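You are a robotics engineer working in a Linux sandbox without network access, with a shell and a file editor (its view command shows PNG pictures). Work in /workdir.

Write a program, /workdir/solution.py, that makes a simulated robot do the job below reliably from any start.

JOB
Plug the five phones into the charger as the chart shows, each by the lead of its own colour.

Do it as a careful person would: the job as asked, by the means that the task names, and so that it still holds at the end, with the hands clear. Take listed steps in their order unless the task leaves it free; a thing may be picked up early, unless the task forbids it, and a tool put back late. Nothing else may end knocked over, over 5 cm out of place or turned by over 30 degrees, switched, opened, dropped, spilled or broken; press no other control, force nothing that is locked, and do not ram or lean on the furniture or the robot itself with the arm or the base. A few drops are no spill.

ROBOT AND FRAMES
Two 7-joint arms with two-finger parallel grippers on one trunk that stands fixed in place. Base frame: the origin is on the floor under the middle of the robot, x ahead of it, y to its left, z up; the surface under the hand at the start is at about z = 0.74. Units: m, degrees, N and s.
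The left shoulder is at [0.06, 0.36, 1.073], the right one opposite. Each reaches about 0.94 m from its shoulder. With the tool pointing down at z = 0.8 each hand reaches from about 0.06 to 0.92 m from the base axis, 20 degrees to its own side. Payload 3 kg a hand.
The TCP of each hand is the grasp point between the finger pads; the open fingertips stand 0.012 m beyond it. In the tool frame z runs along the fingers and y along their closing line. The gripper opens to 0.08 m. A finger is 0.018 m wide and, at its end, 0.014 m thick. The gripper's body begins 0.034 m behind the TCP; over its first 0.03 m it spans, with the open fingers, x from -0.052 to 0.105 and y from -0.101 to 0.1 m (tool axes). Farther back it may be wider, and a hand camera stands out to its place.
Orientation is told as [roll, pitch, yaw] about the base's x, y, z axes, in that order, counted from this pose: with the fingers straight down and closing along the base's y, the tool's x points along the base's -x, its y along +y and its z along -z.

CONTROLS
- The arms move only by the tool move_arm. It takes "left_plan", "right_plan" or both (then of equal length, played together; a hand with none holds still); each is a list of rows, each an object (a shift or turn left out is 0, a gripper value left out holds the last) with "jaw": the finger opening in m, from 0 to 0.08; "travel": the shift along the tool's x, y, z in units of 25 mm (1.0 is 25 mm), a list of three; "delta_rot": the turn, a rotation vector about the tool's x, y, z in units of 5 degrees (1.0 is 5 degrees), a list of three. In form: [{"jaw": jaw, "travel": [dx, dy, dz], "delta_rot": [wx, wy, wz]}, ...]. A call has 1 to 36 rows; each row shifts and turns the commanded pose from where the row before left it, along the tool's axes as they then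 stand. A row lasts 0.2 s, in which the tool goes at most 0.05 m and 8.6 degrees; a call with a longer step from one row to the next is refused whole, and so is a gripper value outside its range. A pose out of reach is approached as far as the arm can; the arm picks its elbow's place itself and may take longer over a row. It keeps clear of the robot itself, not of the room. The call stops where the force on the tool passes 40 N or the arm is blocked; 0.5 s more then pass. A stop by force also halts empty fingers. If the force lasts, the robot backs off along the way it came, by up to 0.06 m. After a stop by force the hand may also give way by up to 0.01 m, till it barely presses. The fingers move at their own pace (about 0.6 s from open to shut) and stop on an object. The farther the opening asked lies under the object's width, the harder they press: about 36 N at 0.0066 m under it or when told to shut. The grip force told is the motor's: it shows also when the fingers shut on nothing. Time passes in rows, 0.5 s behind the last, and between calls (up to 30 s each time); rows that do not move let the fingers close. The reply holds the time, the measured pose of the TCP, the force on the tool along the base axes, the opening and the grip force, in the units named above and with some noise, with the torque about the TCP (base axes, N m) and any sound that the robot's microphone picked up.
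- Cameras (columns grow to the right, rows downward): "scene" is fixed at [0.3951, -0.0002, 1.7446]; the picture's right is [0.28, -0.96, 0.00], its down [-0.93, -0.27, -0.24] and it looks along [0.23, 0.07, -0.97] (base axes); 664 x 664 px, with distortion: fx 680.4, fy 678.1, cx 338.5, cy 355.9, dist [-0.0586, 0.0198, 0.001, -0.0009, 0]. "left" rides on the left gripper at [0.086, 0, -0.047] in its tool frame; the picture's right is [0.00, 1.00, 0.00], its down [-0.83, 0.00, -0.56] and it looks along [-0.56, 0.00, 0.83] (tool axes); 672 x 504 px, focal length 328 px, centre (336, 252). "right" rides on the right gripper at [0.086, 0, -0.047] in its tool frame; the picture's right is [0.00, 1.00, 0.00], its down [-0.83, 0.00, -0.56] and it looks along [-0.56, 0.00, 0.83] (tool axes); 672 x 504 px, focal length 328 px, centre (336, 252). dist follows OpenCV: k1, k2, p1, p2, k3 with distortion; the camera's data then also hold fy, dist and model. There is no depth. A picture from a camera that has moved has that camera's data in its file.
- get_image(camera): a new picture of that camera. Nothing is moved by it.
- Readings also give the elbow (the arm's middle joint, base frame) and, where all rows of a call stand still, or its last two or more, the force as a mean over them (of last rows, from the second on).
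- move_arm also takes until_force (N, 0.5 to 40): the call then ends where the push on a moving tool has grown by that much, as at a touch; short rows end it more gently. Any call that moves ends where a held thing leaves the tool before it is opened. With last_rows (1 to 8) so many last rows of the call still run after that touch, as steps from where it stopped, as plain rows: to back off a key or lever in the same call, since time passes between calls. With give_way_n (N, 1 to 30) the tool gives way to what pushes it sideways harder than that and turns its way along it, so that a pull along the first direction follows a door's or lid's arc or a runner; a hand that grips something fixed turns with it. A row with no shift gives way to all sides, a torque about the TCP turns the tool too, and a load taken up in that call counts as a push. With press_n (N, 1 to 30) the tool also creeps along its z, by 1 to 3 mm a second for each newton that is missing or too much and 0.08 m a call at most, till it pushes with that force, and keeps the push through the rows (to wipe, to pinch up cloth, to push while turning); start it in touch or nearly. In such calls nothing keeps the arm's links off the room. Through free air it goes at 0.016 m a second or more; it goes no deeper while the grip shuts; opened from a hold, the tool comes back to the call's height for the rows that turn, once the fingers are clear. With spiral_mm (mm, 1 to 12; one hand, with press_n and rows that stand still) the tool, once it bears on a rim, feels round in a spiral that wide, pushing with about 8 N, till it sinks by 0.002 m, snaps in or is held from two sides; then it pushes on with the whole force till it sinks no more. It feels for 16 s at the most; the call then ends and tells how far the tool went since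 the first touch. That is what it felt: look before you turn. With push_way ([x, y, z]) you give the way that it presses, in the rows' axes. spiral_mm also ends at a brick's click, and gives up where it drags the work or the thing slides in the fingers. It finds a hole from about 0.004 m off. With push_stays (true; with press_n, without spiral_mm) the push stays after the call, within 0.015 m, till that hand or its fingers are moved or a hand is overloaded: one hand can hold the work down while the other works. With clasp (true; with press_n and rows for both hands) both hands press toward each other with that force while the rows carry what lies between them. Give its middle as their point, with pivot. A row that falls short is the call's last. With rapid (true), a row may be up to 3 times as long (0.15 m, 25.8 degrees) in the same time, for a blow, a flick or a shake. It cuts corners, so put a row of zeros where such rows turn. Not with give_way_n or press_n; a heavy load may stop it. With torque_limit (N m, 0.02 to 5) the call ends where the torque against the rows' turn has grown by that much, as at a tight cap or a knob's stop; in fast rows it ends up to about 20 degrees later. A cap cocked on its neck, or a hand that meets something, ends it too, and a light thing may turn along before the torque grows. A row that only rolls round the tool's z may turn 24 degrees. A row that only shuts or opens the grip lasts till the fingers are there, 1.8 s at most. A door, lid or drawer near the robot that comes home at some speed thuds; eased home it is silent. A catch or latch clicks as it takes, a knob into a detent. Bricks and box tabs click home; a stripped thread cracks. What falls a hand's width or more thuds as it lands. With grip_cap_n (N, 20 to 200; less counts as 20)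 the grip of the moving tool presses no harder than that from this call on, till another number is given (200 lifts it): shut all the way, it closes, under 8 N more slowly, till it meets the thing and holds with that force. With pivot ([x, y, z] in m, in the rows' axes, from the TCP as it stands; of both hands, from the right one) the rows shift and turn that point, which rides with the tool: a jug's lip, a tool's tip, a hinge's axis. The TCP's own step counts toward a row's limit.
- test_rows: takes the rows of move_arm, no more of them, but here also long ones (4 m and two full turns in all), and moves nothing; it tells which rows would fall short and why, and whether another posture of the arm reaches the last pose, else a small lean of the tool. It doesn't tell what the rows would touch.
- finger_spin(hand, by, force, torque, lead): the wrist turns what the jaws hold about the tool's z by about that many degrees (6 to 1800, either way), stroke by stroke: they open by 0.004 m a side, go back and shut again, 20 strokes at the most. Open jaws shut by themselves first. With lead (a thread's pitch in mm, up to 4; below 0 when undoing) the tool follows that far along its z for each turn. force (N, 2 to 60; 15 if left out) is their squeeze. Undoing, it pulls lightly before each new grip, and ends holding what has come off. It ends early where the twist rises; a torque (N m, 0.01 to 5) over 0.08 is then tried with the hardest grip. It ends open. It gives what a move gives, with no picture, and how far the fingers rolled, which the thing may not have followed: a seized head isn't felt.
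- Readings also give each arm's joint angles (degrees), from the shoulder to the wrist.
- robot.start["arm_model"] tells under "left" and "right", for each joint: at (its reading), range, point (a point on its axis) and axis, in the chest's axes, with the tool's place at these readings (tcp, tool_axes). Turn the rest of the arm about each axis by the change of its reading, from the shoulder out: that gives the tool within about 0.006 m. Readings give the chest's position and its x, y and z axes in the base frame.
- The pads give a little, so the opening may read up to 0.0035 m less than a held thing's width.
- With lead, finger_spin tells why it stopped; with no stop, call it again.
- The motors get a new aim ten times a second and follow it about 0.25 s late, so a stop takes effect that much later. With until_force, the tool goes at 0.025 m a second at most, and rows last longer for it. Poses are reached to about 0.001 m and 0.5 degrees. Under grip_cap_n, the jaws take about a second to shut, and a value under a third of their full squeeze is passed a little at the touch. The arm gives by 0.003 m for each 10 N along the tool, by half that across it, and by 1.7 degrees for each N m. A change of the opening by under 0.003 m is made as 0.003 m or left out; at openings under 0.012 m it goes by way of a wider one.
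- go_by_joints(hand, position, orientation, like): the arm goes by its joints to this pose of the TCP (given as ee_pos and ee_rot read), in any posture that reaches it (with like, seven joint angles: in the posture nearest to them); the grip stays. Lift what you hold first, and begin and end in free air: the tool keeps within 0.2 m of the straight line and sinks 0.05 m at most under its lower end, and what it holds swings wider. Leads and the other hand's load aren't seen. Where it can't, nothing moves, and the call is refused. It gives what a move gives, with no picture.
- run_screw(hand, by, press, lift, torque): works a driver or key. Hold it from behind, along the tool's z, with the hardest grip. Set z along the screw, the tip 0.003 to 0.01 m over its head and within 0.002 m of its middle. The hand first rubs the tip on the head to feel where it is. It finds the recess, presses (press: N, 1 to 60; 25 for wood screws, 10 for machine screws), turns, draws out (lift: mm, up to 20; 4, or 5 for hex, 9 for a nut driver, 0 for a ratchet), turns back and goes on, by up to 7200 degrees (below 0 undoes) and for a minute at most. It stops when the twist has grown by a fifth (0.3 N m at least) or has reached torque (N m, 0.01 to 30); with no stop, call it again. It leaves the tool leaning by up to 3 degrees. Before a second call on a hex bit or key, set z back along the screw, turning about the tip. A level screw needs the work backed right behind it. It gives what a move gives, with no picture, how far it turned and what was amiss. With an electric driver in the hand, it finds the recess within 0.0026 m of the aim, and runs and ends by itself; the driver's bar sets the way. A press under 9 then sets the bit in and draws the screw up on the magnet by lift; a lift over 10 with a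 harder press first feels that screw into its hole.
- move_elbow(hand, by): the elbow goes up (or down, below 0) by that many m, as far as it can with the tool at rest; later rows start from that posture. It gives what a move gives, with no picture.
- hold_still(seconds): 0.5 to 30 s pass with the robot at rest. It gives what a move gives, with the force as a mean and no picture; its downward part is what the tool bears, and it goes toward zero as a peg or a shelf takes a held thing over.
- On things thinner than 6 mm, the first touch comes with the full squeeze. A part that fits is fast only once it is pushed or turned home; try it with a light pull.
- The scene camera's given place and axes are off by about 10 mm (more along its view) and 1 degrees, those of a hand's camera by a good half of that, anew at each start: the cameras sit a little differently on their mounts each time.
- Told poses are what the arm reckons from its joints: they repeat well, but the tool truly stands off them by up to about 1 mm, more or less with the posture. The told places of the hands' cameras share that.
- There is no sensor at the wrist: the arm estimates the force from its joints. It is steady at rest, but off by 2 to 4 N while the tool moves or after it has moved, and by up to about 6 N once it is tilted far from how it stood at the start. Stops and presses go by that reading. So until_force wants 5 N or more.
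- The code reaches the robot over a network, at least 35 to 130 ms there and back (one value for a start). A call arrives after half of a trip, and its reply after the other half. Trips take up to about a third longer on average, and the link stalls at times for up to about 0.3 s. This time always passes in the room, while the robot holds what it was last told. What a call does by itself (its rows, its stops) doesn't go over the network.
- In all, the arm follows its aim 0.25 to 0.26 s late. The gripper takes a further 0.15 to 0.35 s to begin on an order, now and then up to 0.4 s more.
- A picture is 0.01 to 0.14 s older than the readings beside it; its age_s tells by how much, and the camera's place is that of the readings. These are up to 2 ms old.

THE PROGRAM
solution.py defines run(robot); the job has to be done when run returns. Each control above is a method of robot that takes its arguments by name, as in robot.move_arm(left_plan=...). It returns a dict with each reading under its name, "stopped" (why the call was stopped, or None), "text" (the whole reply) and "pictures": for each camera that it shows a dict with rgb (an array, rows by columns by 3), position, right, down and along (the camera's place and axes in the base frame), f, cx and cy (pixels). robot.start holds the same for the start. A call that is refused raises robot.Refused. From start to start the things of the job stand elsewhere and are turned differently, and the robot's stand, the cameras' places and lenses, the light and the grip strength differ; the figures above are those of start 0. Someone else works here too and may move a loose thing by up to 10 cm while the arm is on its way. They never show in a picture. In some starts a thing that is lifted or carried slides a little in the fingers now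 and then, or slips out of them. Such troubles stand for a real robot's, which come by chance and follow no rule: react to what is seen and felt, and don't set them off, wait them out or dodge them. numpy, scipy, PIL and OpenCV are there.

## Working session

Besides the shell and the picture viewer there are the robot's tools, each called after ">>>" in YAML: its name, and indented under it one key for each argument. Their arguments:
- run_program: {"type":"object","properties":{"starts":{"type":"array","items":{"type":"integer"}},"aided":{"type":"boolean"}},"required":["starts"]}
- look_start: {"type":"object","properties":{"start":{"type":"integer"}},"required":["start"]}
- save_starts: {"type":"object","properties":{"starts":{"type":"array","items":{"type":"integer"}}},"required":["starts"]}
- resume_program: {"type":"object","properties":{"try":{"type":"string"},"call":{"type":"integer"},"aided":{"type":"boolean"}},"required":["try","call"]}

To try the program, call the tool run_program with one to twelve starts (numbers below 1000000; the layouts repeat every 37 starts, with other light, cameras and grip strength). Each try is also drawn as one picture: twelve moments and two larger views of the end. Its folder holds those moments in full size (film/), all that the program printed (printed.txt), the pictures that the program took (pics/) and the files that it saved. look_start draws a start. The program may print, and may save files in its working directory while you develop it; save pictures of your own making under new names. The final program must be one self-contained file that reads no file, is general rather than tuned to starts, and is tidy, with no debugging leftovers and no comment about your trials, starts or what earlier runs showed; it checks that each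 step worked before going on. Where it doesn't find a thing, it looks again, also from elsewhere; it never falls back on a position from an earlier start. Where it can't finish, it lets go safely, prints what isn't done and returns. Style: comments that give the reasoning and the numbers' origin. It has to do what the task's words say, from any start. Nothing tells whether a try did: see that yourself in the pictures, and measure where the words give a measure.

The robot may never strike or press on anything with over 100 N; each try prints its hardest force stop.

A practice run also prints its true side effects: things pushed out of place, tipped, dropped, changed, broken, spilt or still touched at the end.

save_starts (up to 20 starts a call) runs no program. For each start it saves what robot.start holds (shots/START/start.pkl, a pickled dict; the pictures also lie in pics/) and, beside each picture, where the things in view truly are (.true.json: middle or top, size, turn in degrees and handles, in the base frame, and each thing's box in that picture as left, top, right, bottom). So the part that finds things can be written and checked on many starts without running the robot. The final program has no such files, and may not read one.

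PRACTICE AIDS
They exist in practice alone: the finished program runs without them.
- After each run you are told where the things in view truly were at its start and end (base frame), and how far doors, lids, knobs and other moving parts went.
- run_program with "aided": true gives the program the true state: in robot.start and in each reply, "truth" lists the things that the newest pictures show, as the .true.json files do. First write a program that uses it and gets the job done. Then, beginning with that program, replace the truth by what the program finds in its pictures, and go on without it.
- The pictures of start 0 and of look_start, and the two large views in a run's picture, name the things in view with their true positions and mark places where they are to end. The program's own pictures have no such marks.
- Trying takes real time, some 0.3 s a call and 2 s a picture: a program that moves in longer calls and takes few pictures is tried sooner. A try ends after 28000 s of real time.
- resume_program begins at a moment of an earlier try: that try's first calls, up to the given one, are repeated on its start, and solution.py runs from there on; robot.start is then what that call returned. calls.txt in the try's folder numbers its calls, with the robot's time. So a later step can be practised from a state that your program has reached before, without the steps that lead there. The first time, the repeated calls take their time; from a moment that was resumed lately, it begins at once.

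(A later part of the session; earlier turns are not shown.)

```bash
cd /workdir; ls; ls dev dev/src; wc -l dev/src/*.py; ls runs | tail -30; df -h . | tail -1
```

```text
__pycache__
dev
pics
runs
shots
solution.py
start0
v
dev:
base.py
cal.pkl
e1.py
e2.py
e3.py
e4.py
e5.py
e6.py
geo.py
lg.py
lib.py
mk.sh
mont.py
near.py
ps.py
sp.py
src
src_v2
src_v3
src_v4
src_v5
t1.py
t10.py
t11.py
t12.py
t13.py
t14.py
t15.py
t16.py
t17.py
t2.py
t3.py
t4.py
t5.py
t6.py
t7.py
t8.py
t9.py
x1.py
x2.py
x20.py
x21.py
x22.py
x3.py
x4.py
x5.py
xf.py
xh.py
z_dev.py

dev/src:
a_head.py
b_cam.py
c_pads.py
d_rack.py
e_chart.py
f_table.py
g_arm.py
h_setup.py
i_plan.py
j_job.py
   27 dev/src/a_head.py
  103 dev/src/b_cam.py
   62 dev/src/c_pads.py
  121 dev/src/d_rack.py
   92 dev/src/e_chart.py
  218 dev/src/f_table.py
  109 dev/src/g_arm.py
   68 dev/src/h_setup.py
  323 dev/src/i_plan.py
  356 dev/src/j_job.py
 1479 total
031_start33
031_start34
031_start35
031_start36
031_start54
031_start55
031_start57
031_start58
031_start59
031_start60
032_start34
032_start35
032_start54
032_start59
032_start60
032_start64
032_start65
032_start66
032_start67
032_start69
033_start37
033_start38
033_start39
033_start40
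033_start41
033_start42
033_start43
033_start44
033_start45
033_start46
/dev/vda        252G  4.2G   77G   6% /
```

```bash
cd /workdir; cat dev/src/i_plan.py
```

```text
# ---------------------------------------------------------------- planning a grasp

# Leaning the fingers ahead draws the hand back from the rack and adds reach; beyond
# 25 degrees the camera would come within 15 mm of the table.
PITCHES = (-10, 0, -18, -25)
BEHIND = 3 * MM        # the fingers behind the body's middle: they stay 4 mm from the rack
SKIM = 1.2 * MM        # the fingertips' height over the table when they take a plug,
HIGH = 4.4 * MM        # when they have to stay above a cord that lies beside it,
LOW = 0.4 * MM         # when they take a cord,
CARRY = 52 * MM        # when they carry a plug: over seated plugs and their cords,
DRAG = 12 * MM         # and when they draw one by its cord: just over the other plugs
NOISE = 8              # mm2 of a map that need not be a thing
# The lowest edges of the hand in tool axes: body, block before it, camera, fingers.
HAND = MM * np.vstack([grid(*edges).reshape(-1, 3) for edges in (
    ([-22, 0, 22], np.linspace(-101, 101, 41), [-35]),
    ([-53, -42, -31], [-18, 0, 18], [-41]),
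    ([88], [-17, 0, 17], [-44]), ([106], [-17, 0, 17], [-62]),
    ([-10, 10], np.linspace(-27, 27, 10), [12]), ([-12, 12], [-37, 37], [-20]))])

# frame: on the table under the fingertips, with the tool's yaw. heading: of what is pinched,
# toward the tongue; width: its width; opening: of the fingers before; tether: how far it may
# be taken from the lead's seated end. cost: 1 is about a move.
Grasp = namedtuple("Grasp", "arm frame pitch height heading width opening tether cost")
# The ways to pull a cord, in its own axes. A short pull cannot draw another lead tight.
PULLS = np.array([Frame([0, 0, 0], angle).world([-length * MM, 0, 0])
                  for length in (30, 45, 60, 75) for angle in range(-50, 51, 20)])


def tool_pose(frame, pitch, height):
    """The pose that has the fingers' ends over this frame, their lowest edge at this height."""
    axes = tool_axes(0, pitch, frame.yaw)
    # A finger is 18 mm wide and, shut, ends 12.3 mm beyond the TCP.
    ends = frame.origin + (height + 9 * MM * abs(np.sin(np.radians(pitch)))) * UP
    return ends - 12.3 * MM * axes[:, 2], axes


def clears_rack(tcp, axes, seated):
    """Whether the hand keeps 2 mm from the rack and the seated plugs."""
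    x, y, z = (tcp + HAND @ axes.T).T
    heights = [PHONE_TOP * ((x > -2 * MM) & (y > RACK_RIGHT - 3 * MM) & (y < RACK_LEFT + 3 * MM)),
               CHARGER_TOP * ((x > -3 * MM) & (abs(y) < CHARGER_HALF + 5 * MM))]
    heights += [(PORT_Z + 4.5 * MM) * ((x > -0.038) & (abs(y - SOCKETS[socket, 1]) < 0.011))
                for socket in seated]
    height = np.max(heights, axis=0)
    return not np.any((height > 0) & (z < height + 2 * MM))


def way_to_reach(arms, frame, seated, socket=None, pitches=PITCHES):
    """The best arm and pitch that get at this frame, and at the socket too if one is
    given; None if there is none."""
    # From farther round, the shortest turn back would lead through the wrist's stop.
    if abs(frame.yaw) > 165:
        return None
    ways = []
    for rank, pitch in enumerate(pitches):
        poses = [tool_pose(frame, pitch, SKIM)]
        if not clears_rack(*poses[0], seated):
            continue
        if socket is not None:
            poses.append(tool_pose(Frame([-0.01, SOCKETS[socket, 1], 0]), pitch, PORT_Z))
        for arm in arms:
            spare = min(arm.spare_reach(*pose) for pose in poses)
            if spare > 8 * MM and arm.can_turn(frame.origin, frame.yaw):
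                ways.append((0.012 * rank - min(spare, 0.04) - 0.01 * spare, arm, pitch))
    return min(ways, key=lambda way: way[0])[1:] if ways else None


def outline(plug):
    """Points that fill the plug, from its sleeve to the tip of its tongue."""
    length, width, _, tongue = np.array(SHAPES[plug.kind]) / MM
    return plug.frame.world(np.vstack([
        patch((-length / 2, length / 2), (-width / 2, width / 2), 3),
        patch((length / 2, length / 2 + tongue), (2 - width / 2, width / 2 - 2), 3),
        patch((-length / 2 - 8, -length / 2), (-2, 2), 3)]))


def neighbours(socket, seated):
    """The seated plugs that a finger has to pass on the way to this socket."""
    return [other for other in seated if max(socket, other) < PORTS and abs(other - socket) == 1]


def within_tether(places, socket, tether):
    """Whether the fingers can bring what they hold to these places, on the table."""
    return (np.linalg.norm(places - SOCKETS[socket], axis=-1) < tether) & (abs(places[..., 0] + 0.17) < 0.13)


class Grasps:
    """The ways to take one plug, as a map shows them.

    mate is the socket of the lead's other end, others are the other loose plugs, and tried
    the places where a grasp was tried before."""

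    def __init__(self, arms, table, plug, mate, others, seated, tried):
        self.arms, self.table, self.plug, self.mate = arms, table, plug, mate
        self.seated, self.tried = seated, tried
        self.bodies = np.vstack([np.zeros((0, 3))] + [outline(other) for other in others])

    def clutter(self, layer, frame, width):
        """What lies on a thing of this width, beside it, and under the fingers (mm2), with
        fingers of 18 by 14 mm and a margin of 1.5 mm; None if they would land on a plug."""
        inner = (width + ROOM) / 2 / MM + 1.5
        x, y, _ = frame.local(self.bodies).T / MM
        if np.any((abs(x) < 10.5) & (abs(y) < inner + 14)):
            return None
        areas = [self.table.area(layer, frame, (-11, 11), across)
                 for across in (width / 2 / MM - 1, inner, inner + 14)]
        return np.diff(areas, prepend=0)

    def risk(self, frame):
        """The cost of a place where grasps have failed, or where the fingers would press on
        a cord within 65 mm of its socket, which may lever its plug out."""
        x, y, _ = frame.world(patch((-10, 10), (-26, 26), 4)).T
        levers = any(np.any((x > -0.065) & (abs(y - SOCKETS[socket, 1]) < 0.006)) for socket in self.seated)
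        return 1.5 * levers + sum(np.linalg.norm(frame.origin - place) < 8 * MM for place in self.tried)

    def tether(self, frame, length):
        """How far from the lead's seated end a point may go that is this length from the plug.
        A fifth of the cord is left for its bends."""
        if self.mate not in self.seated:
            return np.inf
        return max(min(0.85 * (LEAD - length), 0.3), np.linalg.norm(frame.origin - SOCKETS[self.mate]))

    def on_body(self, socket=None):
        """The best grasp on the body, or None. With a socket, one from which the same
        arm can push the plug home."""
        if not self.plug.score:
            return None
        width, heading = SHAPES[self.plug.kind].width, self.plug.frame.yaw
        layer = self.table.in_the_way(self.plug, 0.04)
        # The fingers are 1 mm too thick for the gap to a neighbour in the charger; far back
        # and high up on the plug they rub least. There they have to be nearly upright.
        narrow = socket is not None and neighbours(socket, self.seated)
        holds = [(BEHIND, PITCHES, 0.3 if narrow else 0.0), (9 * MM, PITCHES[:2], 0.1)]
        # The closing fingers turn a plug by 10 degrees; that can keep the hand off the rack.
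        turns = [(0, 0.0), (-10 * np.sign(heading), 0.15)]
        if socket is None:
            holds.append((-5 * MM, PITCHES, 0.2))
            turns.append((-180 * np.sign(heading), 0.3))
        elif len(narrow) == 2:
            holds.pop(0)
        grasps = []
        for (behind, pitches, worse), (turn, skew) in itertools.product(holds, turns):
            frame = Frame(self.plug.frame.world([-behind, 0, 0]), heading + turn)
            clutter = self.clutter(layer, frame, width)
            way = clutter is not None and way_to_reach(self.arms, frame, self.seated, socket, pitches)
            # A cord on the plug would be caught between plug and palm, and be carried along.
            if not way or socket is not None and clutter[0] > NOISE:
                continue
            over, beside, under = clutter
            cost = worse + skew + 1.5 * (over > NOISE) + beside / 200 + under / 600 + self.risk(frame)
            height = HIGH if narrow or beside + under > NOISE else SKIM
            grasps.append(Grasp(way[0], frame, way[1], height, frame.yaw - 180 * round(turn / 180),
                                width, width + ROOM, self.tether(frame, 0.0), cost))
        return min(grasps, key=lambda grasp: grasp.cost, default=None)

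    def on_cord(self):
        """The best grasp on the cord, near the plug and well away from other cords, or None."""
        best, cord = None, self.table.follow_cord(self.plug)
        for rank, along in enumerate(cord[:45]):
            length = 0.026 + rank * STEP
            if best and best.cost < 0.35 + 6 * length:
                break
            tether = self.tether(along, length)
            if not within_tether(along.world(PULLS), self.mate, tether).any():
                continue
            layer = self.table.in_the_way(self.plug, length)
            yaw = wrap(2 * along.yaw) / 2
            bend = abs(wrap(cord[max(rank - 2, 0)].yaw - cord[:rank + 3][-1].yaw))
            # Taken askew, the cord bends between the fingers, and the hand keeps off the rack.
            for skew in (skew for skew in (0, 18, 36) if skew <= abs(yaw) + 5):
                frame = Frame(along.origin, yaw - skew * np.sign(yaw))
                span = CORD + 18 * MM * np.tan(np.radians(skew))
                clutter = self.clutter(layer, frame, span + 2 * MM)
                if clutter is None or clutter[0] + clutter[1] > NOISE / 2:
                    continue
                way = way_to_reach(self.arms, frame, self.seated, pitches=sorted(PITCHES, key=abs))
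                cost = 0.35 + 6 * length + skew / 120 + (bend / 80) ** 2 + clutter[2] / 30 + self.risk(frame)
                if way and self.table.at(self.table.seen, frame.origin) > 0.5 and not (best and best.cost < cost):
                    best = Grasp(way[0], frame, way[1], LOW, along.yaw, CORD, span + ROOM, tether, cost)
        return best

    def to_move(self):
        """The best grasp that is good enough to bring the plug to a better place, or None."""
        return min(filter(None, (self.on_body(), self.on_cord())), key=lambda grasp: grasp.cost, default=None)

    def to_insert(self, socket):
        """The best grasp to push the plug home with; None if it had better be moved first."""
        grasp = self.on_body(socket)
        return grasp if grasp and grasp.cost < self.to_move.cost + 1 else None


# ---------------------------------------------------------------- planning the order

def cover(places, start, end):
    """How likely (0 to 1) a plug at each of these places is to have a cord in its way that
    leaves the rack at y = start, and whose other end is at y = end."""
    # A lead hangs in a parabola about 0.19 m deep; this is its first half.
    share = np.linspace(0, 1, 30)
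    course = np.column_stack([-0.02 - 0.17 * share, start + (end - start) / 2 * (1 - np.sqrt(1 - share))])
    distance = np.linalg.norm(np.asarray(places)[..., None, :2] - course, axis=-1).min(axis=-1)
    # The open fingers take up 26 mm to each side, and a cord lies some 15 mm off that line.
    return np.exp(-(distance / 0.04) ** 2)


def swept(y, start, end):
    """How likely a plug at y is to be dragged along by a cord that goes from start to end."""
    return 0.8 * ((y - start) * (y - end) < 0)


def cornered(places):
    """How near (0 to 1) to the rack these places are. There the hand cannot turn, and the
    cords of seated plugs hang in the air."""
    return np.clip((places[..., 0] + 0.1) / 0.04, 0, 1)


class Order:
    """What each order of plugging costs: the loose plugs that cords would sweep or cover.

    places are those of the loose plugs, by their sockets; mates pairs the sockets of each lead."""

    def __init__(self, places, mates):
        self.places, self.mates = places, mates
        self.threats = functools.cache(self.threats)
        self.best = functools.cache(self.best)

    def hazard(self, places, socket, last):
        """How likely plugs at these places are to suffer when this socket is plugged;
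        last tells that the lead's other end is in by then."""
        mate, goal = self.mates[socket], SOCKETS[socket, 1]
        start, end = (self.places.get(own, SOCKETS[own])[1] for own in (socket, mate))
        end = SOCKETS[mate, 1] if last else end
        y = places[..., 1]
        # Cords that cross drag each other: on its way to the charger, one may shift plugs 70 mm off.
        shifted = (socket < PORTS) * cornered(places) * (y > min(start, goal) - 0.07) * (y < max(start, goal) + 0.07)
        return (1 + cornered(places)) * np.max([swept(y, start, goal), cover(places, goal, end),
                                                last * cover(places, end, goal), 0.5 * shifted], axis=0)

    def threats(self, socket, last):
        threats = {own: float(self.hazard(place, socket, last)) for own, place in self.places.items()}
        threats.pop(socket, None)
        if self.mates[socket] in threats:
            # The lead's other end goes along with the cord, unless the rack is in its way.
            place, goal = self.places[self.mates[socket]], SOCKETS[socket, 1]
            threats[self.mates[socket]] = float(cornered(place) * cover(place, goal, goal))
        return threats

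    def threatened(self, socket, seated):
        """The hazard for each plug that is still loose when this socket is plugged."""
        threats = self.threats(socket, self.mates[socket] in seated)
        return {own: hazard for own, hazard in threats.items() if own not in seated}

    def cost(self, socket, seated):
        """The cost of the best order that goes on with this socket."""
        # Carrying one end of a lead pushes its loose end toward the rack. It is hardest to
        # get back from under the charger's close cords, so the phones come first.
        early = (socket < PORTS) * sum(phone not in seated for phone in range(PORTS, len(SOCKETS)))
        wedged = len(neighbours(socket, seated)) == 2
        return (sum(self.threatened(socket, seated).values()) + 0.5 * early + 0.8 * wedged
                + self.best(seated | {socket})[0])

    def best(self, seated):
        """The cost of the best order from here on, and its first socket."""
        return min(((self.cost(socket, seated), socket) for socket in self.mates if socket not in seated),
                   default=(0.0, None))

    def exposure(self, own, socket, seated, places):
        """What it costs if the plug for the socket own waits at each of these places, in
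        the best order that goes on with the given socket."""
        mate, goal = SOCKETS[[self.mates[own], own], 1]
        worst = cover(places, mate, mate)
        while socket != own:
            if socket != self.mates[own]:
                worst = np.maximum(worst, self.hazard(places, socket, self.mates[socket] in seated))
            seated = seated | {socket}
            socket = self.best(seated)[1]
        # From there its own cord will sweep the plugs that are left, and may cross itself.
        harm = sum(swept(self.places[other][1], places[:, 1], goal) for other in self.threatened(own, seated))
        return worst + harm + 0.3 * swept(mate, places[:, 1], goal) + 0.4 * cornered(places)


def free_spot(arms, table, plug, grasp, socket, mate, seated, exposure):
    """Where the fingers are to put down what they hold, so that the plug lies free, has
    little exposure (a function of places) and can be taken to its socket by one arm.
    None if the fingers can reach no place."""
    layer = table.in_the_way(plug, 0.25)
    if grasp.width == CORD:
        # The plug follows a pull on its cord by as much.
        places = plug.frame.world(PULLS)
    else:
        # Nearer to the rack the hand has no room; farther off, the cord would hang off the table.
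        places = grid(np.arange(-0.2, -0.055, 0.01), np.arange(-0.28, 0.42, 0.01), [0.0]).reshape(-1, 3)
        places = places[abs(np.linalg.norm(places - plug.frame.origin, axis=1) - 0.135) < 0.115]
    root = ([plug.frame] + table.follow_cord(plug)[:18])[-1].world([-0.02, 0, 0])
    spots = []
    for place, risk in zip(places, exposure(places)):
        shift = plug.frame.local(place)
        # The cord is springy: the plug swings with the line from a point farther down it.
        swing = wrap(bearing(place - root) - bearing(plug.frame.origin - root))
        spot = Frame(place, wrap(plug.frame.yaw + np.clip(swing, -45, 45)))
        clutter = sum(table.area(layer, spot, (-15 - margin, 20 + margin), 15 + margin) for margin in (0, 8, 18))
        cost = clutter / 300 + 4 * np.linalg.norm(shift) + 1.5 * risk + max(abs(spot.yaw) - 30, 0) / 100
        if grasp.width == CORD:
            goal = Frame(Frame(grasp.frame.origin, grasp.heading).world(shift), grasp.frame.yaw)
        else:
            spot = Frame(place, np.clip(spot.yaw, -25, 25))
            turn = np.clip(spot.yaw - grasp.heading, -110, 110)
            # From a bend narrower than 70 mm the plug springs ahead and outward when it is let go.
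            aside = place[1] - SOCKETS[mate, 1]
            spring = (mate in seated and abs(aside) < 0.07) * np.array([15, 9 * np.sign(aside), 0]) * MM
            goal = Frame(spot.world(plug.frame.local(grasp.frame.origin)) - spring, grasp.frame.yaw + turn)
        if within_tether(goal.origin, mate, grasp.tether):
            spots.append((cost, spot, goal))
    reachable = []
    for _, spot, goal in sorted(spots, key=lambda entry: entry[0]):
        if way_to_reach([grasp.arm], goal, seated, pitches=[grasp.pitch]):
            # It may end 12 mm ahead of that place, and turned by 15 degrees.
            if all(way_to_reach(arms, Frame(spot.origin + [0.012, 0, 0], spot.yaw + turn), seated, socket)
                   for turn in (-15, 15)):
                return goal
            reachable.append(goal)
    return reachable[0] if reachable else None
```

```bash
cd /workdir; cat dev/src/j_job.py
```

```text
# ---------------------------------------------------------------- the job

MAX_TRIES = 14   # moves with one plug
# A socket takes the tongue from 1.5 mm and 5 degrees off. Sideways the fingers centre the
# plug; but its cord may have held it nose down on the table, its nose may have lain on a
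# cord, or it may have slid. So these are tried in turn: degrees nose up, mm left, mm up.
SEARCH = ((0, 0, 0), (0, 0, 2), (8, 0, 1.3), (16, 0, 2.3), (0, 0, -2.5), (0, 1.5, 0), (0, -1.5, 0),
          (-8, 0, -4.5), (23, 0, 2.3))
# Where the hands look at the table from (x, y of the left and right one, z, pitch): first
# from over the leads, and if that shows nothing to do, from elsewhere.
SURVEYS = ((-0.14, 0.20, -0.13, 0.22, 14), (-0.20, 0.30, -0.22, 0.24, 14), (-0.12, 0.13, -0.17, 0.17, 5))
# A move: a plug, a grasp on it, whether it is to go in now, and the exposure of places for it.
Move = namedtuple("Move", "plug grasp due exposure")


def at_socket(socket, tip, pitch):
    """The pose in which the held plug's tip, given in the tool's axes, is at the socket's mouth."""
    axes = tool_axes(0, pitch, 0)
    return SOCKETS[socket] - axes @ tip, axes


def holds(grasp):
    """Whether the opening fits what is meant to be held. The pads give by 1 to 3 mm;
    a wider gap has another cord in it."""
    return grasp.width - 3.3 * MM < grasp.arm.gap < grasp.width - 0.2 * MM


class Job:
    """The work on the ten plugs, one move at a time, each after a new look at the table."""

    def __init__(self, arms, sockets):
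        self.arms, self.sockets = arms, sockets
        self.mates = {socket: sockets[colour, "small" if kind == "large" else "large"]
                      for (colour, kind), socket in sockets.items()}
        self.seated = set()
        self.tries = dict.fromkeys(self.mates, 0)
        self.tried = []
        self.held = None
        self.table = None
        self.plugs = {}

    def left_over(self):
        return ", ".join(" ".join(key) for key, socket in self.sockets.items() if socket not in self.seated)

    def clear_for(self, arm):
        for other in self.arms:
            if other is not arm:
                other.park()

    # ------------------------------------------------------------ looking

    def loose_kinds(self, colour):
        return [kind for kind in SHAPES if self.sockets[colour, kind] not in self.seated]

    def survey(self, x, left, right, z, pitch):
        """Look at the whole table with both hands; note which plugs are in and where the rest lie."""
        # The hand that is at work gets out of the way first.
        views = [arm.look_from([x, left if arm.side > 0 else right, z], tool_axes(pitch=pitch), OPEN)
                 for arm in sorted(self.arms, key=lambda arm: arm.parked)]
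        for (colour, kind), socket in self.sockets.items():
            if socket in self.seated and is_plugged(views, socket, colour, kind) is False:
                log("not plugged", colour, kind)
                self.seated.remove(socket)
        self.table = TableMap(views, self.seated, (-0.33, -0.42), (0.0, 0.50), MM)
        self.plugs = {}
        for colour in COLOURS:
            wanted = self.loose_kinds(colour)
            for plug in self.table.plugs(colour, wanted) if wanted else []:
                if plug.score > 0.5 and wanted:
                    # From this far the size may be mistaken; the near look settles it.
                    kind = plug.kind if plug.kind in wanted else wanted[0]
                    wanted.remove(kind)
                    self.plugs[colour, kind] = plug._replace(kind=kind)
            if len(wanted) == 1:
                self.find_by_cord(colour, wanted[0])
        snap(self, views)

    def find_by_cord(self, colour, kind):
        """Note where the cord of a hidden plug ends."""
        found = [plug for plug in self.plugs.values() if plug.colour == colour]
        # A seated end's cord hangs in the air, so a slanting view shifts it sideways.
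        lane = SOCKETS[self.mates[self.sockets[colour, kind]], 1] + np.arange(-25, 26, 2) * MM
        starts = [sleeve(found[0])] if found else [Frame([-0.02, y, 0]) for y in lane]
        plug = self.table.far_end(colour, kind, starts)
        if plug:
            self.plugs[colour, kind] = plug

    def look_closely(self, arm, plug, around):
        """The plug and the table round it from 0.18 m above."""
        yaw = np.clip(around.yaw, -45, 45)
        centre = (plug.frame.origin + around.origin) / 2
        half = 0.10 + np.abs(plug.frame.origin - centre)[:2]
        for ahead, height, pitch in ((0.04, 0.115, 15), (0.0, 0.14, 5)):
            # Where the arm cannot get over the plug, the camera has to look farther ahead.
            while pitch > -10 and arm.spare_reach(Frame(centre, yaw).world([ahead, 0, height]),
                                                  tool_axes(0, pitch, yaw)) < 0.01:
                pitch, ahead = pitch - 5, ahead - 0.008
            view = arm.look_from(Frame(centre, yaw).world([ahead, 0, height]), tool_axes(0, pitch, yaw), OPEN)
            table = TableMap([view], self.seated, centre[:2] - half, centre[:2] + half, MM / 2)
            for near in table.plugs(plug.colour, self.loose_kinds(plug.colour)):
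                log("  near", near.kind, near.frame.origin[:2], near.frame.yaw, near.score, "pitch", pitch)
                if (np.linalg.norm(near.frame.origin - plug.frame.origin) < 0.025
                        and near.score > np.clip(plug.score - 0.05, 0.6, 0.75)):
                    return near, table
        # Its cord may be seen all the same.
        return plug._replace(score=0.0), table

    # ------------------------------------------------------------ choosing

    def grasps(self, plug, table, arms):
        others = [other for other in self.plugs.values()
                  if np.linalg.norm(other.frame.origin - plug.frame.origin) > 8 * MM]
        mate = self.mates[self.sockets[plug.colour, plug.kind]]
        return Grasps(arms, table, plug, mate, others, self.seated, self.tried)

    def choose(self):
        """The best next move, or None if there is none."""
        loose = {self.sockets[key]: plug for key, plug in self.plugs.items()}
        order = Order({socket: plug.frame.origin for socket, plug in loose.items()}, self.mates)
        seated = frozenset(self.seated)
        grasps = {socket: self.grasps(plug, self.table, self.arms) for socket, plug in loose.items()}
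        moves = []
        for socket, plug in loose.items():
            # A plug that two moves have not brought to safety is left, unless it is at the rack.
            threatened = {other: hazard for other, hazard in order.threatened(socket, seated).items()
                          if hazard > 0.55 and self.tries[other] < 2 + 5 * cornered(loose[other].frame.origin)}
            direct = grasps[socket].to_insert(socket)
            if direct:
                harm = sum(1.5 + 3 * cornered(loose[other].frame.origin) for other in threatened)
                offers = [(socket, direct, harm, True)]
                offers += [(other, grasps[other].to_move, 0.1, False) for other in threatened]
            else:
                offers = [(socket, grasps[socket].to_move, 0.0, not threatened)]
                offers += [(other, grasps[other].to_move, 0.6, False) for other in loose if other != socket
                           and np.linalg.norm(loose[other].frame.origin - plug.frame.origin) < 0.04]
            for own, grasp, cost, due in offers:
                if grasp and self.tries[own] < MAX_TRIES:
                    cost += order.cost(socket, seated) + grasp.cost + 0.2 * self.tries[own]
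                    exposure = functools.partial(order.exposure, own, socket, seated)
                    moves.append((cost, Move(loose[own], grasp, due, exposure)))
        return min(moves, key=lambda entry: entry[0])[1] if moves else None

    # ------------------------------------------------------------ handling

    def take(self, grasp):
        """Pinch the thing; True if the opening then tells that the fingers hold it."""
        arm = grasp.arm
        tcp, axes = tool_pose(grasp.frame, grasp.pitch, grasp.height)
        arm.move((tcp + CARRY * UP, axes), jaw=grasp.opening, rest=2)
        stopped = arm.move((tcp + 12 * MM * UP, axes), step=0.005, until_force=12)
        stopped = stopped or arm.move((tcp, axes), step=0.002, until_force=12)
        log("  down", (arm.tcp - tcp) / MM, stopped and "TOUCH")
        # On a cord the fingers stop 4 mm up, and still get hold of a plug's upper half.
        if stopped and grasp.height + arm.tcp[2] - tcp[2] > HIGH + MM:
            return False
        self.held = grasp
        arm.grip(0.0)
        log("  gap", arm.gap)
        return holds(grasp)

    def let_go(self, arm, aside=0.0, room=ROOM):
        """Open the fingers by no more than is needed, and draw them straight up."""
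        arm.shift([0, aside, 0], jaw=arm.gap + room, rest=5)
        self.held = None
        arm.shift(15 * MM * UP, step=0.003, rest=0)
        arm.move((np.r_[arm.tcp[:2], 0.1], arm.axes), step=0.02, rest=0)

    def lift(self, plug, grasp):
        """Raise what is held, drawing it back from the rack and from under any cord on its tongue."""
        arm = grasp.arm
        if grasp.width == CORD:
            return arm.shift(DRAG * UP, step=0.006, rest=0)
        nose = outline(plug)[:, 0].max()
        back = Frame([min(0.0, -0.03 - nose), 0, 0], grasp.heading).world([-0.008, 0, 0])
        tcp = arm.tcp + back
        return arm.move((tcp + 0.3 * CARRY * UP, arm.axes), (tcp + (CARRY - grasp.height) * UP, arm.axes),
                        step=0.012, rest=0)

    def carry_aside(self, plug, grasp, exposure):
        """Bring the lifted plug over a place where it is easy to take, or else back over its own."""
        arm, socket = grasp.arm, self.sockets[plug.colour, plug.kind]
        goal = free_spot(self.arms, self.table, plug, grasp, socket, self.mates[socket],
                         self.seated, exposure) or grasp.frame
        log("  put down at", goal.origin[:2], goal.yaw)
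        tcp, axes = tool_pose(goal, grasp.pitch, grasp.height + MM)
        arm.move((np.r_[tcp[:2], arm.tcp[2]], axes), step=0.012)

    def set_down(self, grasp):
        """Lower what is held, wherever the hand is, and let go of it."""
        arm = grasp.arm
        if holds(grasp):
            height = tool_pose(grasp.frame, grasp.pitch, grasp.height + MM)[0][2]
            arm.move((np.r_[arm.tcp[:2], height], arm.axes), step=0.004, until_force=8)
        self.let_go(arm)

    def approach(self, arm, touch, axes, offsets):
        """Bring the tongue to 4 mm before the socket. The hand goes in a little to one
        side, lest a finger catch on the back of a neighbour."""
        for offset in offsets:
            near = touch + np.array([-4, offset, 0]) * MM
            if arm.place(near - [0.01, 0, 0], axes, step=0.005):
                return False
            # Stopped this near, it is the tongue that has touched.
            if not arm.move((near, axes), step=0.002, until_force=8) or arm.tcp[0] > touch[0] - 6 * MM:
                return True
            log("  caught", (arm.tcp - touch) / MM)
        return False

    def push_home(self, grasp, socket, tip, away):
        """Push straight till the plug snaps in; if it stands on the rim, aim a little otherwise."""
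        arm = grasp.arm
        for tilt, y, z in SEARCH:
            # Beyond 42 degrees the camera would come down on the cords.
            touch, axes = at_socket(socket, tip, max(grasp.pitch - tilt, -42))
            aim = touch + np.array([0, y + 0.7 * away, z]) * MM
            arm.move((aim - [4 * MM, 0, 0], axes), step=0.001, rest=2)
            if not holds(grasp):
                break
            # The catch takes 13 N, and a finger that rubs on a neighbour as much again.
            arm.move((aim + [0.025, 0, 0], axes), step=0.002, rest=0, until_force=27)
            log("  pushed", tilt, y, z, (arm.tcp - touch) / MM, arm.heard("snap"))
            if arm.heard("snap") and not arm.heard("pop"):
                return True
            # A tongue is 9 mm long at most; gone farther without a snap, the plug has slid in the fingers.
            slid = arm.tcp[0] - touch[0] > 10 * MM
            arm.move((np.r_[aim[0] - 4 * MM, arm.tcp[1:]], axes), step=0.003)
            if slid:
                break
        return False

    def insert(self, plug, grasp, tip):
        """Carry the lifted plug to its socket and push it home; True if it snapped in.
        tip is the end of its tongue in the tool's axes."""
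        arm, socket = grasp.arm, self.sockets[plug.colour, plug.kind]
        touch, axes = at_socket(socket, tip, grasp.pitch)
        above = np.array([touch[0] - 0.014, touch[1], max(arm.tcp[2], touch[2] + 0.015)])
        beside = neighbours(socket, self.seated)
        away = sum(other - socket for other in beside)
        if arm.move((above, axes), step=0.02):
            return False
        offsets = [3 * away, 5 * away] if away else [0, 1, -1] if beside else [0]
        if self.approach(arm, touch, axes, offsets) and self.push_home(grasp, socket, tip, away):
            self.seated.add(socket)
            self.let_go(arm, MM * away, 3 * MM if beside else ROOM)
            return True
        arm.move((np.r_[above[0], arm.tcp[1:]], arm.axes), (above, axes), step=0.005)
        return False

    def make_room(self, arm, socket):
        """Ease the two neighbours of an empty port apart by 2 mm each, with the backs of
        the fingers, so that the fingers can pass between them with the plug."""
        tcp, axes = tool_pose(Frame([-0.027, SOCKETS[socket, 1], 0]), -10, PORT_Z - 5 * MM)
        arm.move((tcp + 0.04 * UP, axes), jaw=0.006, rest=4)
        if not arm.move((tcp, axes), step=0.003, until_force=8):
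            arm.grip(0.022)
            log("  spread", arm.gap)
            arm.grip(0.012)
        arm.move((tcp + 0.06 * UP, axes), step=0.01, rest=0)

    def handle(self, plug, grasp, due, exposure):
        """One move: put the plug in if that is due and can be done, or else lay it elsewhere."""
        arm, socket = grasp.arm, self.sockets[plug.colour, plug.kind]
        self.tries[socket] += 1
        self.clear_for(arm)
        if due and grasp.width > CORD and len(neighbours(socket, self.seated)) == 2:
            self.make_room(arm, socket)
        elif len(neighbours(socket, self.seated)) == 2:
            due = False
        near, table = self.look_closely(arm, plug, grasp.frame)
        if near.kind != plug.kind:
            # The near look is the better judge; but a large plug has to wait for its turn.
            socket, due = self.mates[socket], near.kind == "small"
        plug = near
        grasps = self.grasps(plug, table, [arm])
        direct = grasps.to_insert(socket) if due else None
        if not (direct or grasps.to_move):
            self.tried.append(grasp.frame.origin)
            return
        grasp = direct or grasps.to_move
        log("  grasp", bool(direct), grasp.frame.origin[:2], grasp.frame.yaw - plug.frame.yaw, grasp.pitch, grasp.height / MM, grasp.width, grasp.cost)
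        self.tried.append(grasp.frame.origin)
        if not self.take(grasp):
            self.let_go(arm)
            return
        # The fingers have centred the plug; along and in height it is where it lay.
        shape = SHAPES[plug.kind]
        middle = plug.frame.origin + shape.height / 2 * UP
        tongue = (shape.length / 2 + shape.tongue) * grasp.frame.axes[:, 0]
        tip = (middle + tongue - arm.tcp) @ arm.axes * [1, 0, 1]
        if not self.lift(plug, grasp):
            if direct and self.insert(plug, grasp, tip):
                return
            if holds(grasp):
                self.carry_aside(plug, grasp, exposure)
        self.set_down(grasp)

    def press_home(self, socket):
        """Straighten a seated plug and press it in once more, since fingers and cords that
        passed it may have left it askew or 2 mm out. False if the fingers feel no plug."""
        # A phone's plug is pinched by its body. In the charger there is no room for that: the
        # fingers close round the 6.5 mm sleeve, and press on the shoulders at half their height.
        x, opening, pinch = (-0.038, 0.022, 0.007) if socket < PORTS else (-0.018, 0.034, 0.0)
        tcp, axes = tool_pose(Frame([x, SOCKETS[socket, 1], 0]), -10, PORT_Z - 2.5 * MM)
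        arm = max(self.arms, key=lambda arm: arm.spare_reach(tcp, axes))
        self.clear_for(arm)
        arm.move((tcp + 0.04 * UP, axes), jaw=opening, rest=3)
        if not arm.move((tcp, axes), step=0.004, until_force=8):
            arm.grip(pinch)
            if arm.gap > CORD:
                arm.move((tcp + [0.012, 0, 0], axes), step=0.001, rest=0, until_force=18)
                log("  pressed", socket, (arm.tcp - tcp) / MM, arm.heard("snap"))
        # The shoulders of a plug that is home stop the fingers after 6 mm.
        felt = arm.gap > CORD and arm.tcp[0] - tcp[0] < 9.5 * MM
        self.let_go(arm, room=4 * MM)
        return felt

    def work(self):
        """Go on until all plugs are in, have been pressed home, and are seen to be in."""
        misses, pressed = 0, False
        while misses < len(SURVEYS):
            self.survey(*SURVEYS[misses])
            if len(self.seated) < len(SOCKETS):
                move = self.choose()
                misses, pressed = 0 if move else misses + 1, False
                if move:
                    log(move[0].colour, move[0].kind, move[0].frame.origin[:2], move[0].frame.yaw, move[1].arm.hand, move[2], move[1].width, move[1].cost)
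                    self.handle(*move)
            elif pressed:
                return
            else:
                across = sorted(self.seated, key=lambda socket: SOCKETS[socket, 1])
                self.seated, pressed = set(filter(self.press_home, across)), True
        raise Unfinished("no loose plug can be seen and taken")


def run(robot):
    arms = [Arm(robot, hand) for hand in SIDE]
    job = None
    try:
        for arm in arms:
            arm.park()
        rack = locate_rack(arms)
        for arm in arms:
            calibrate_on_rack(arm, rack)
            arm.park()
        job = Job(arms, learn_sockets(arms))
        job.work()
        print("All five phones are plugged in as the chart shows.")
    except (Unfinished, robot.Refused) as trouble:
        print(f"Not done: {trouble}. Plugs that are not in: {job.left_over() if job else 'all'}.")
        if job and job.held:
            job.set_down(job.held)
    for arm in arms:
        arm.park()
    finish(job)
```

```bash
cd /workdir; cat dev/src/a_head.py dev/src/b_cam.py dev/src/c_pads.py dev/src/d_rack.py
```

```text
"""Plug five phones into a charger as its chart shows, each by the lead of its own colour.

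1. Each hand calibrates its camera on its own finger pads and on the rack's ports.
2. The chart is read by comparing its digits with those on the charger.
3. Plug by plug: survey the table, choose the plug that lies most freely, look at it
   from near, pinch it by its sides, carry it to its port and push till it snaps.
4. All ten ports are looked at again; a plug that has come out is put back.

Units are metres, degrees and newtons. Sizes of things were measured by triangulation
with the hand cameras; those of the robot are from its description.
"""
import functools
import itertools
from collections import namedtuple

import cv2
import numpy as np
from scipy import ndimage
from scipy.optimize import least_squares, linear_sum_assignment
from scipy.spatial.transform import Rotation

MM = 0.001
UP = np.array([0.0, 0.0, 1.0])
COLOURS = ("red", "yellow", "green", "blue", "white")
SIDE = {"left": 1, "right": -1}
TABLE_Z = 0.74


# ---------------------------------------------------------------- geometry and pictures

def tool_axes(roll=0.0, pitch=0.0, yaw=0.0):
    """The tool's axes (columns) for angles as the robot tells them."""
    turn = Rotation.from_euler("xyz", [roll, pitch, yaw], degrees=True).as_matrix()
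    return turn @ np.diag([-1.0, 1.0, -1.0])


def unit(v):
    return v / np.maximum(np.linalg.norm(v, axis=-1, keepdims=True), 1e-12)


def wrap(angle):
    return (angle + 180.0) % 360.0 - 180.0


def bearing(v):
    return np.degrees(np.arctan2(v[1], v[0]))


def grid(*axes):
    """All combinations of the given values, as an array of shape (n1, n2, ..., len(axes))."""
    return np.stack(np.meshgrid(*axes, indexing="ij"), axis=-1)


def lookup(image, uv, outside=0.0):
    """The image's values at the pixel places uv (any shape, last axis column and row)."""
    flat = np.asarray(uv, np.float32).reshape(-1, 2)
    count = len(flat)
    # OpenCV's maps may not be over 32767 long, so the points are folded into rows.
    flat = np.pad(flat, ((0, -count % 256), (0, 0))).reshape(-1, 256, 2)
    values = cv2.remap(image, flat, None, cv2.INTER_LINEAR,
                       borderMode=cv2.BORDER_CONSTANT, borderValue=(outside,) * 4)
    tail = image.shape[2:]
    return values.reshape((-1,) + tail)[:count].reshape(np.shape(uv)[:-1] + tail)


def blur(image, sigma):
    return cv2.GaussianBlur(image, (0, 0), sigma)


class Frame:
    """A place with axes: x ahead, y to the left, z up when its angles are zero."""

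    def __init__(self, origin, yaw=0.0, pitch=0.0, roll=0.0):
        self.origin = np.array(origin, float)
        self.yaw, self.pitch, self.roll = yaw, pitch, roll
        self.axes = Rotation.from_euler("xyz", [roll, pitch, yaw], degrees=True).as_matrix()

    def world(self, local):
        return self.origin + np.asarray(local, float) @ self.axes.T

    def local(self, world):
        return (np.asarray(world, float) - self.origin) @ self.axes


class View:
    """A hand camera's picture and place. mount is the camera's shift (m) and turn (rad)
    from its told place, in its own axes."""

    def __init__(self, picture, mount):
        self.picture = picture
        told = np.column_stack([picture["right"], picture["down"], picture["along"]])
        self.position = picture["position"] + told @ mount[:3]
        self.axes = told @ Rotation.from_rotvec(mount[3:]).as_matrix()
        self.focal = picture["f"]
        self.centre = np.array([picture["cx"], picture["cy"]])
        self.rgb = picture["rgb"]

    def grey(self):
        return self.rgb.astype(np.float32).mean(axis=2)

    def project(self, points):
        local = (points - self.position) @ self.axes
        return self.centre + self.focal * local[..., :2] / np.maximum(local[..., 2:], MM)

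    def sees(self, points, margin=4):
        uv = self.project(points)
        size = np.array(self.rgb.shape[1::-1])
        return np.all((uv >= margin) & (uv < size - margin), axis=-1)

    def on_level(self, uv, z):
        """Where the lines of sight through the pixels uv meet the level z."""
        flat = (np.asarray(uv, float) - self.centre) / self.focal
        rays = flat @ self.axes[:, :2].T + self.axes[:, 2]
        return self.position + rays * (z - self.position[2]) / np.minimum(rays[..., 2:], -1e-3)


def in_tool_frame(picture):
    """The same picture, with the camera's told place given in the tool's axes."""
    tcp, axes = picture["tcp"], picture["tool_axes"]
    turned = {key: picture[key] @ axes for key in ("right", "down", "along")}
    return dict(picture, position=(picture["position"] - tcp) @ axes, **turned)


def summit(values):
    """The place of the highest value along the last axis, refined by a parabola."""
    k = np.clip(values.argmax(axis=-1), 1, values.shape[-1] - 2)[..., None]
    before, top, after = (np.take_along_axis(values, k + i, -1)[..., 0] for i in (-1, 0, 1))
    bend = np.maximum(2 * top - before - after, 1e-9)
    return k[..., 0] + np.clip((after - before) / (2 * bend), -1, 1)


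# ---------------------------------------------------------------- finger pads

# The dark side of a pad that faces the camera, in tool axes: it lies half a finger's
# width from the TCP, is PAD_THICK across, and runs from PAD_END back to PAD_ROOT.
PAD_SIDE, PAD_THICK, PAD_END, PAD_ROOT = 10.6 * MM, 8.05 * MM, 8.75 * MM, -5 * MM


def pad_edges(gap):
    """Points on the pads' dark outline, and the way from dark to pale at each."""
    points, outward = [], []
    for side in (-1, 1):
        for z in np.linspace(PAD_ROOT, PAD_END - 1.5 * MM, 10):
            points.append([PAD_SIDE, side * (gap / 2 + PAD_THICK), z])
            outward.append([0, side, 0])
        for y in np.linspace(2 * MM, PAD_THICK - MM, 10):
            points.append([PAD_SIDE, side * (gap / 2 + y), PAD_END])
            outward.append([0, 0, 1])
    return np.array(points), np.array(outward, float)


def find_pads(pictures):
    """Find the pads in pictures with different openings, taken against the pale table.

    Returns a first mount (its shift only) and the edges seen, or None."""
    pictures = [in_tool_frame(picture) for picture in pictures]
    # The camera may sit 10 mm beside its told place, and three times that along its view.
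    shifts = grid(*[np.arange(-n, n + 1) * s * MM for n, s in ((14, 1), (14, 1), (22, 1.5))])
    shifts = shifts.reshape(-1, 3)
    score = np.zeros(len(shifts))
    for picture in pictures:
        view = View(picture, np.zeros(6))
        light = np.log(blur(view.grey(), 1.5) + 10)
        points, outward = pad_edges(picture["gap"])
        moved = points - (shifts @ view.axes.T)[:, None]
        step = (lookup(light, view.project(moved + MM * outward), np.nan)
                - lookup(light, view.project(moved - MM * outward), np.nan))
        score += np.clip(np.nan_to_num(step), -0.6, 0.6).mean(axis=1) / len(pictures)
    # A pad is under half as bright as what borders it: a true fit scores nearly 0.6.
    if score.max() < 0.4:
        return None
    mount = np.r_[shifts[score > score.max() - 0.01].mean(axis=0), np.zeros(3)]
    edges = []
    offsets = np.arange(-8, 8.1, 0.5)
    for picture in pictures:
        view = View(picture, mount)
        points, outward = pad_edges(picture["gap"])
        uv = view.project(points)
        along = unit(view.project(points + MM * np.cross(outward, [1, 0, 0])) - uv)
        normal = along[:, ::-1] * [1, -1]
        normal *= np.sign(np.sum(normal * (view.project(points + MM * outward) - uv), 1))[:, None]
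        profile = lookup(blur(view.grey(), 0.8), uv[:, None] + offsets[:, None] * normal[:, None])
        found = offsets[0] + 0.5 * summit(np.gradient(profile, axis=1))
        edges.append((picture, points, uv + found[:, None] * normal, normal))
    return mount, edges


def pad_errors(edges, mount):
    """How far (px) the edges seen lie from where this mount puts them."""
    return np.concatenate([np.sum((View(picture, mount).project(points) - uv) * normal, axis=1)
                           for picture, points, uv, normal in edges])


# ---------------------------------------------------------------- the rack

# The rack's frame: origin on the table under port 3, x into the rack, y to the left.
# Sockets 0 to 4 are the charger's ports 1 to 5, sockets 5 to 9 the phones from the left.
PORTS = 5
PORT_Z, PHONE_TOP, CHARGER_TOP = 33.8 * MM, 41.3 * MM, 62.8 * MM
SOCKETS = np.array([[0, y * MM, PORT_Z] for y in (60, 30, 0, -30, -60, 313, 229, 145, -145, -229)])
CHARGER_HALF = 88 * MM
RACK_RIGHT, RACK_LEFT = -270 * MM, 354 * MM


def find_rack(views):
    """The rack's place within a few millimetres, from the pale labels on the five dark
    screens and the dark charger between them. None if that pattern is not in view."""
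    cell = 2 * MM
    xs, ys = np.arange(0.45, 1.1, cell), np.arange(-0.75, 0.75, cell)
    x, y = np.moveaxis(grid(np.arange(0, 0.1, cell), np.arange(RACK_RIGHT, RACK_LEFT, cell)), -1, 0)
    aside = np.abs(y[..., None] - SOCKETS[PORTS:, 1]).min(axis=-1)
    # A label is 44 by 32 mm and begins 20 mm from the phone's port.
    label = (aside < 0.020) & (abs(x - 0.036) < 0.014)
    screen = (aside < 0.026) & ((abs(x - 0.072) < 0.016) | (abs(x - 0.013) < 0.004))
    dark = screen | ((abs(y) < 0.05) & (abs(x - 0.08) < 0.015))
    pattern = (label / label.sum() - dark / dark.sum()).astype(np.float32)
    best = (0.0, None)
    for yaw in np.arange(-15, 15.1, 1.0):
        turned = Frame([0, 0, TABLE_Z + PHONE_TOP], yaw)
        points = turned.world(grid(xs, ys, [0.0])[:, :, 0])
        total, count = 0.0, 0
        for view in views:
            light = np.log(view.grey() + 10)
            light = np.clip(light - np.median(light), -0.8, 0.2) + 0.3
            total = total + lookup(light, view.project(points))
            count = count + view.sees(points)
        mean = (total / np.maximum(count, 1)).astype(np.float32)
        _, score, _, (col, row) = cv2.minMaxLoc(cv2.matchTemplate(mean, pattern, cv2.TM_CCORR))
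        if score > best[0]:
            origin = turned.world([xs[row], ys[col] - RACK_RIGHT, -PHONE_TOP])
            best = (score, Frame(origin, yaw))
    # The whole pattern scores about 0.8; shifted by one phone it scores under 0.5.
    return best[1] if best[0] > 0.5 else None


def find_socket(view, rack, socket, reach):
    """The pixel of a socket's middle, looked for within reach of its expected place."""
    cell = 0.2 * MM
    on_charger = socket < PORTS
    # Every socket is a dark opening with a pale rim 0.7 mm wide.
    half = np.array([2.95, 6.7] if on_charger else [2.0, 4.8]) * MM
    nz, ny = np.ceil((half + 1.8 * MM) / cell).astype(int)
    cells = np.abs(grid(np.arange(-nz, nz + 1), np.arange(-ny, ny + 1))) * cell
    outside = (cells - half).max(axis=-1)
    rim = (outside > 0) & (outside < 0.7 * MM)
    dark = (outside < -0.2 * MM) & (outside > -1.2 * MM)
    if on_charger:
        dark |= (outside > 0.9 * MM) & (outside < 1.8 * MM)
    pattern = (rim / rim.sum() - dark / dark.sum()).astype(np.float32)
    more = int(reach / cell)
    zs, ys = (np.arange(-n - more, n + more + 1) * cell for n in (nz, ny))
    points = rack.world(SOCKETS[socket] + grid(zs, ys, [0.0])[:, :, 0, ::-1])
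    uv = view.project(points)
    if not view.sees(points).all() or behind_fingers(view, points[::8, ::8]).any():
        return None
    patch = np.log(lookup(view.grey(), uv) + 20)
    score = blur(cv2.matchTemplate(patch, pattern, cv2.TM_CCORR), 1.0)
    row, col = np.unravel_index(score.argmax(), score.shape)
    if score[row, col] < 0.05 or not (0 < row < 2 * more and 0 < col < 2 * more):
        return None
    dz, dy = ((summit(line) - more) * cell for line in (score[:, col], score[row]))
    return view.project(rack.world(SOCKETS[socket] + [0, dy, dz]))


def behind_fingers(view, points):
    """Which points the fingers hide from the camera."""
    tcp, axes, gap = (view.picture[key] for key in ("tcp", "tool_axes", "gap"))
    eye, ends = (view.position - tcp) @ axes, (points - tcp) @ axes
    hidden = np.zeros(points.shape[:-1], bool)
    for x in np.linspace(-PAD_SIDE, PAD_SIDE, 5):
        share = (x - eye[0]) / np.minimum(ends[..., 0] - eye[0], -1e-6)
        _, y, z = np.moveaxis(eye + share[..., None] * (ends - eye), -1, 0)
        # A finger is 14 mm thick at its end and thickens outward behind the pad.
        outer = gap / 2 + 15 * MM + 1.2 * np.maximum(-z - 4 * MM, 0)
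        hidden |= (share < 1) & (z < PAD_END + MM) & (abs(y) > gap / 2 - 3 * MM) & (abs(y) < outer)
    return hidden


def fit_rack(pictures, edges, mount, rack):
    """Fit the camera's mount and the rack's place to the sockets and the pads together.

    Returns mount, rack and the number of sightings that agree with them."""
    def unpack(p):
        return p[:6], Frame(p[6:9], p[9])

    def errors(p, seen):
        mount, rack = unpack(p)
        views = [View(picture, mount) for picture in pictures]
        off = [views[i].project(rack.world(SOCKETS[socket])) - uv for i, socket, uv in seen]
        # The pads' 80 points tell about as much as 10 free ones; the rest are weak priors.
        return np.r_[np.ravel(off), 0.35 * pad_errors(edges, mount), mount[3:] / 0.02,
                     (rack.origin[2] - TABLE_Z) / (2 * MM)]

    p = np.r_[mount, rack.origin, rack.yaw]
    for reach in (7 * MM, 3 * MM, 2 * MM):
        mount, rack = unpack(p)
        seen = []
        for i, picture in enumerate(pictures):
            view = View(picture, mount)
            for socket in range(len(SOCKETS)):
                sight = rack.world(SOCKETS[socket]) - view.position
                # Farther off or more aslant, a rim is thinner than a pixel.
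                if np.linalg.norm(sight) < 0.27 and unit(sight) @ rack.axes[:, 0] > 0.55:
                    uv = find_socket(view, rack, socket, reach)
                    if uv is not None:
                        seen.append((i, socket, uv))
        if len(seen) < 6:
            return mount, rack, 0
        scale = np.r_[[0.01] * 9, 1.0]
        p = least_squares(errors, p, args=(seen,), loss="soft_l1", f_scale=0.7, x_scale=scale).x
    off = np.linalg.norm(errors(p, seen)[:2 * len(seen)].reshape(-1, 2), axis=1)
    return *unpack(p), int(np.sum(off < 2.0))
```

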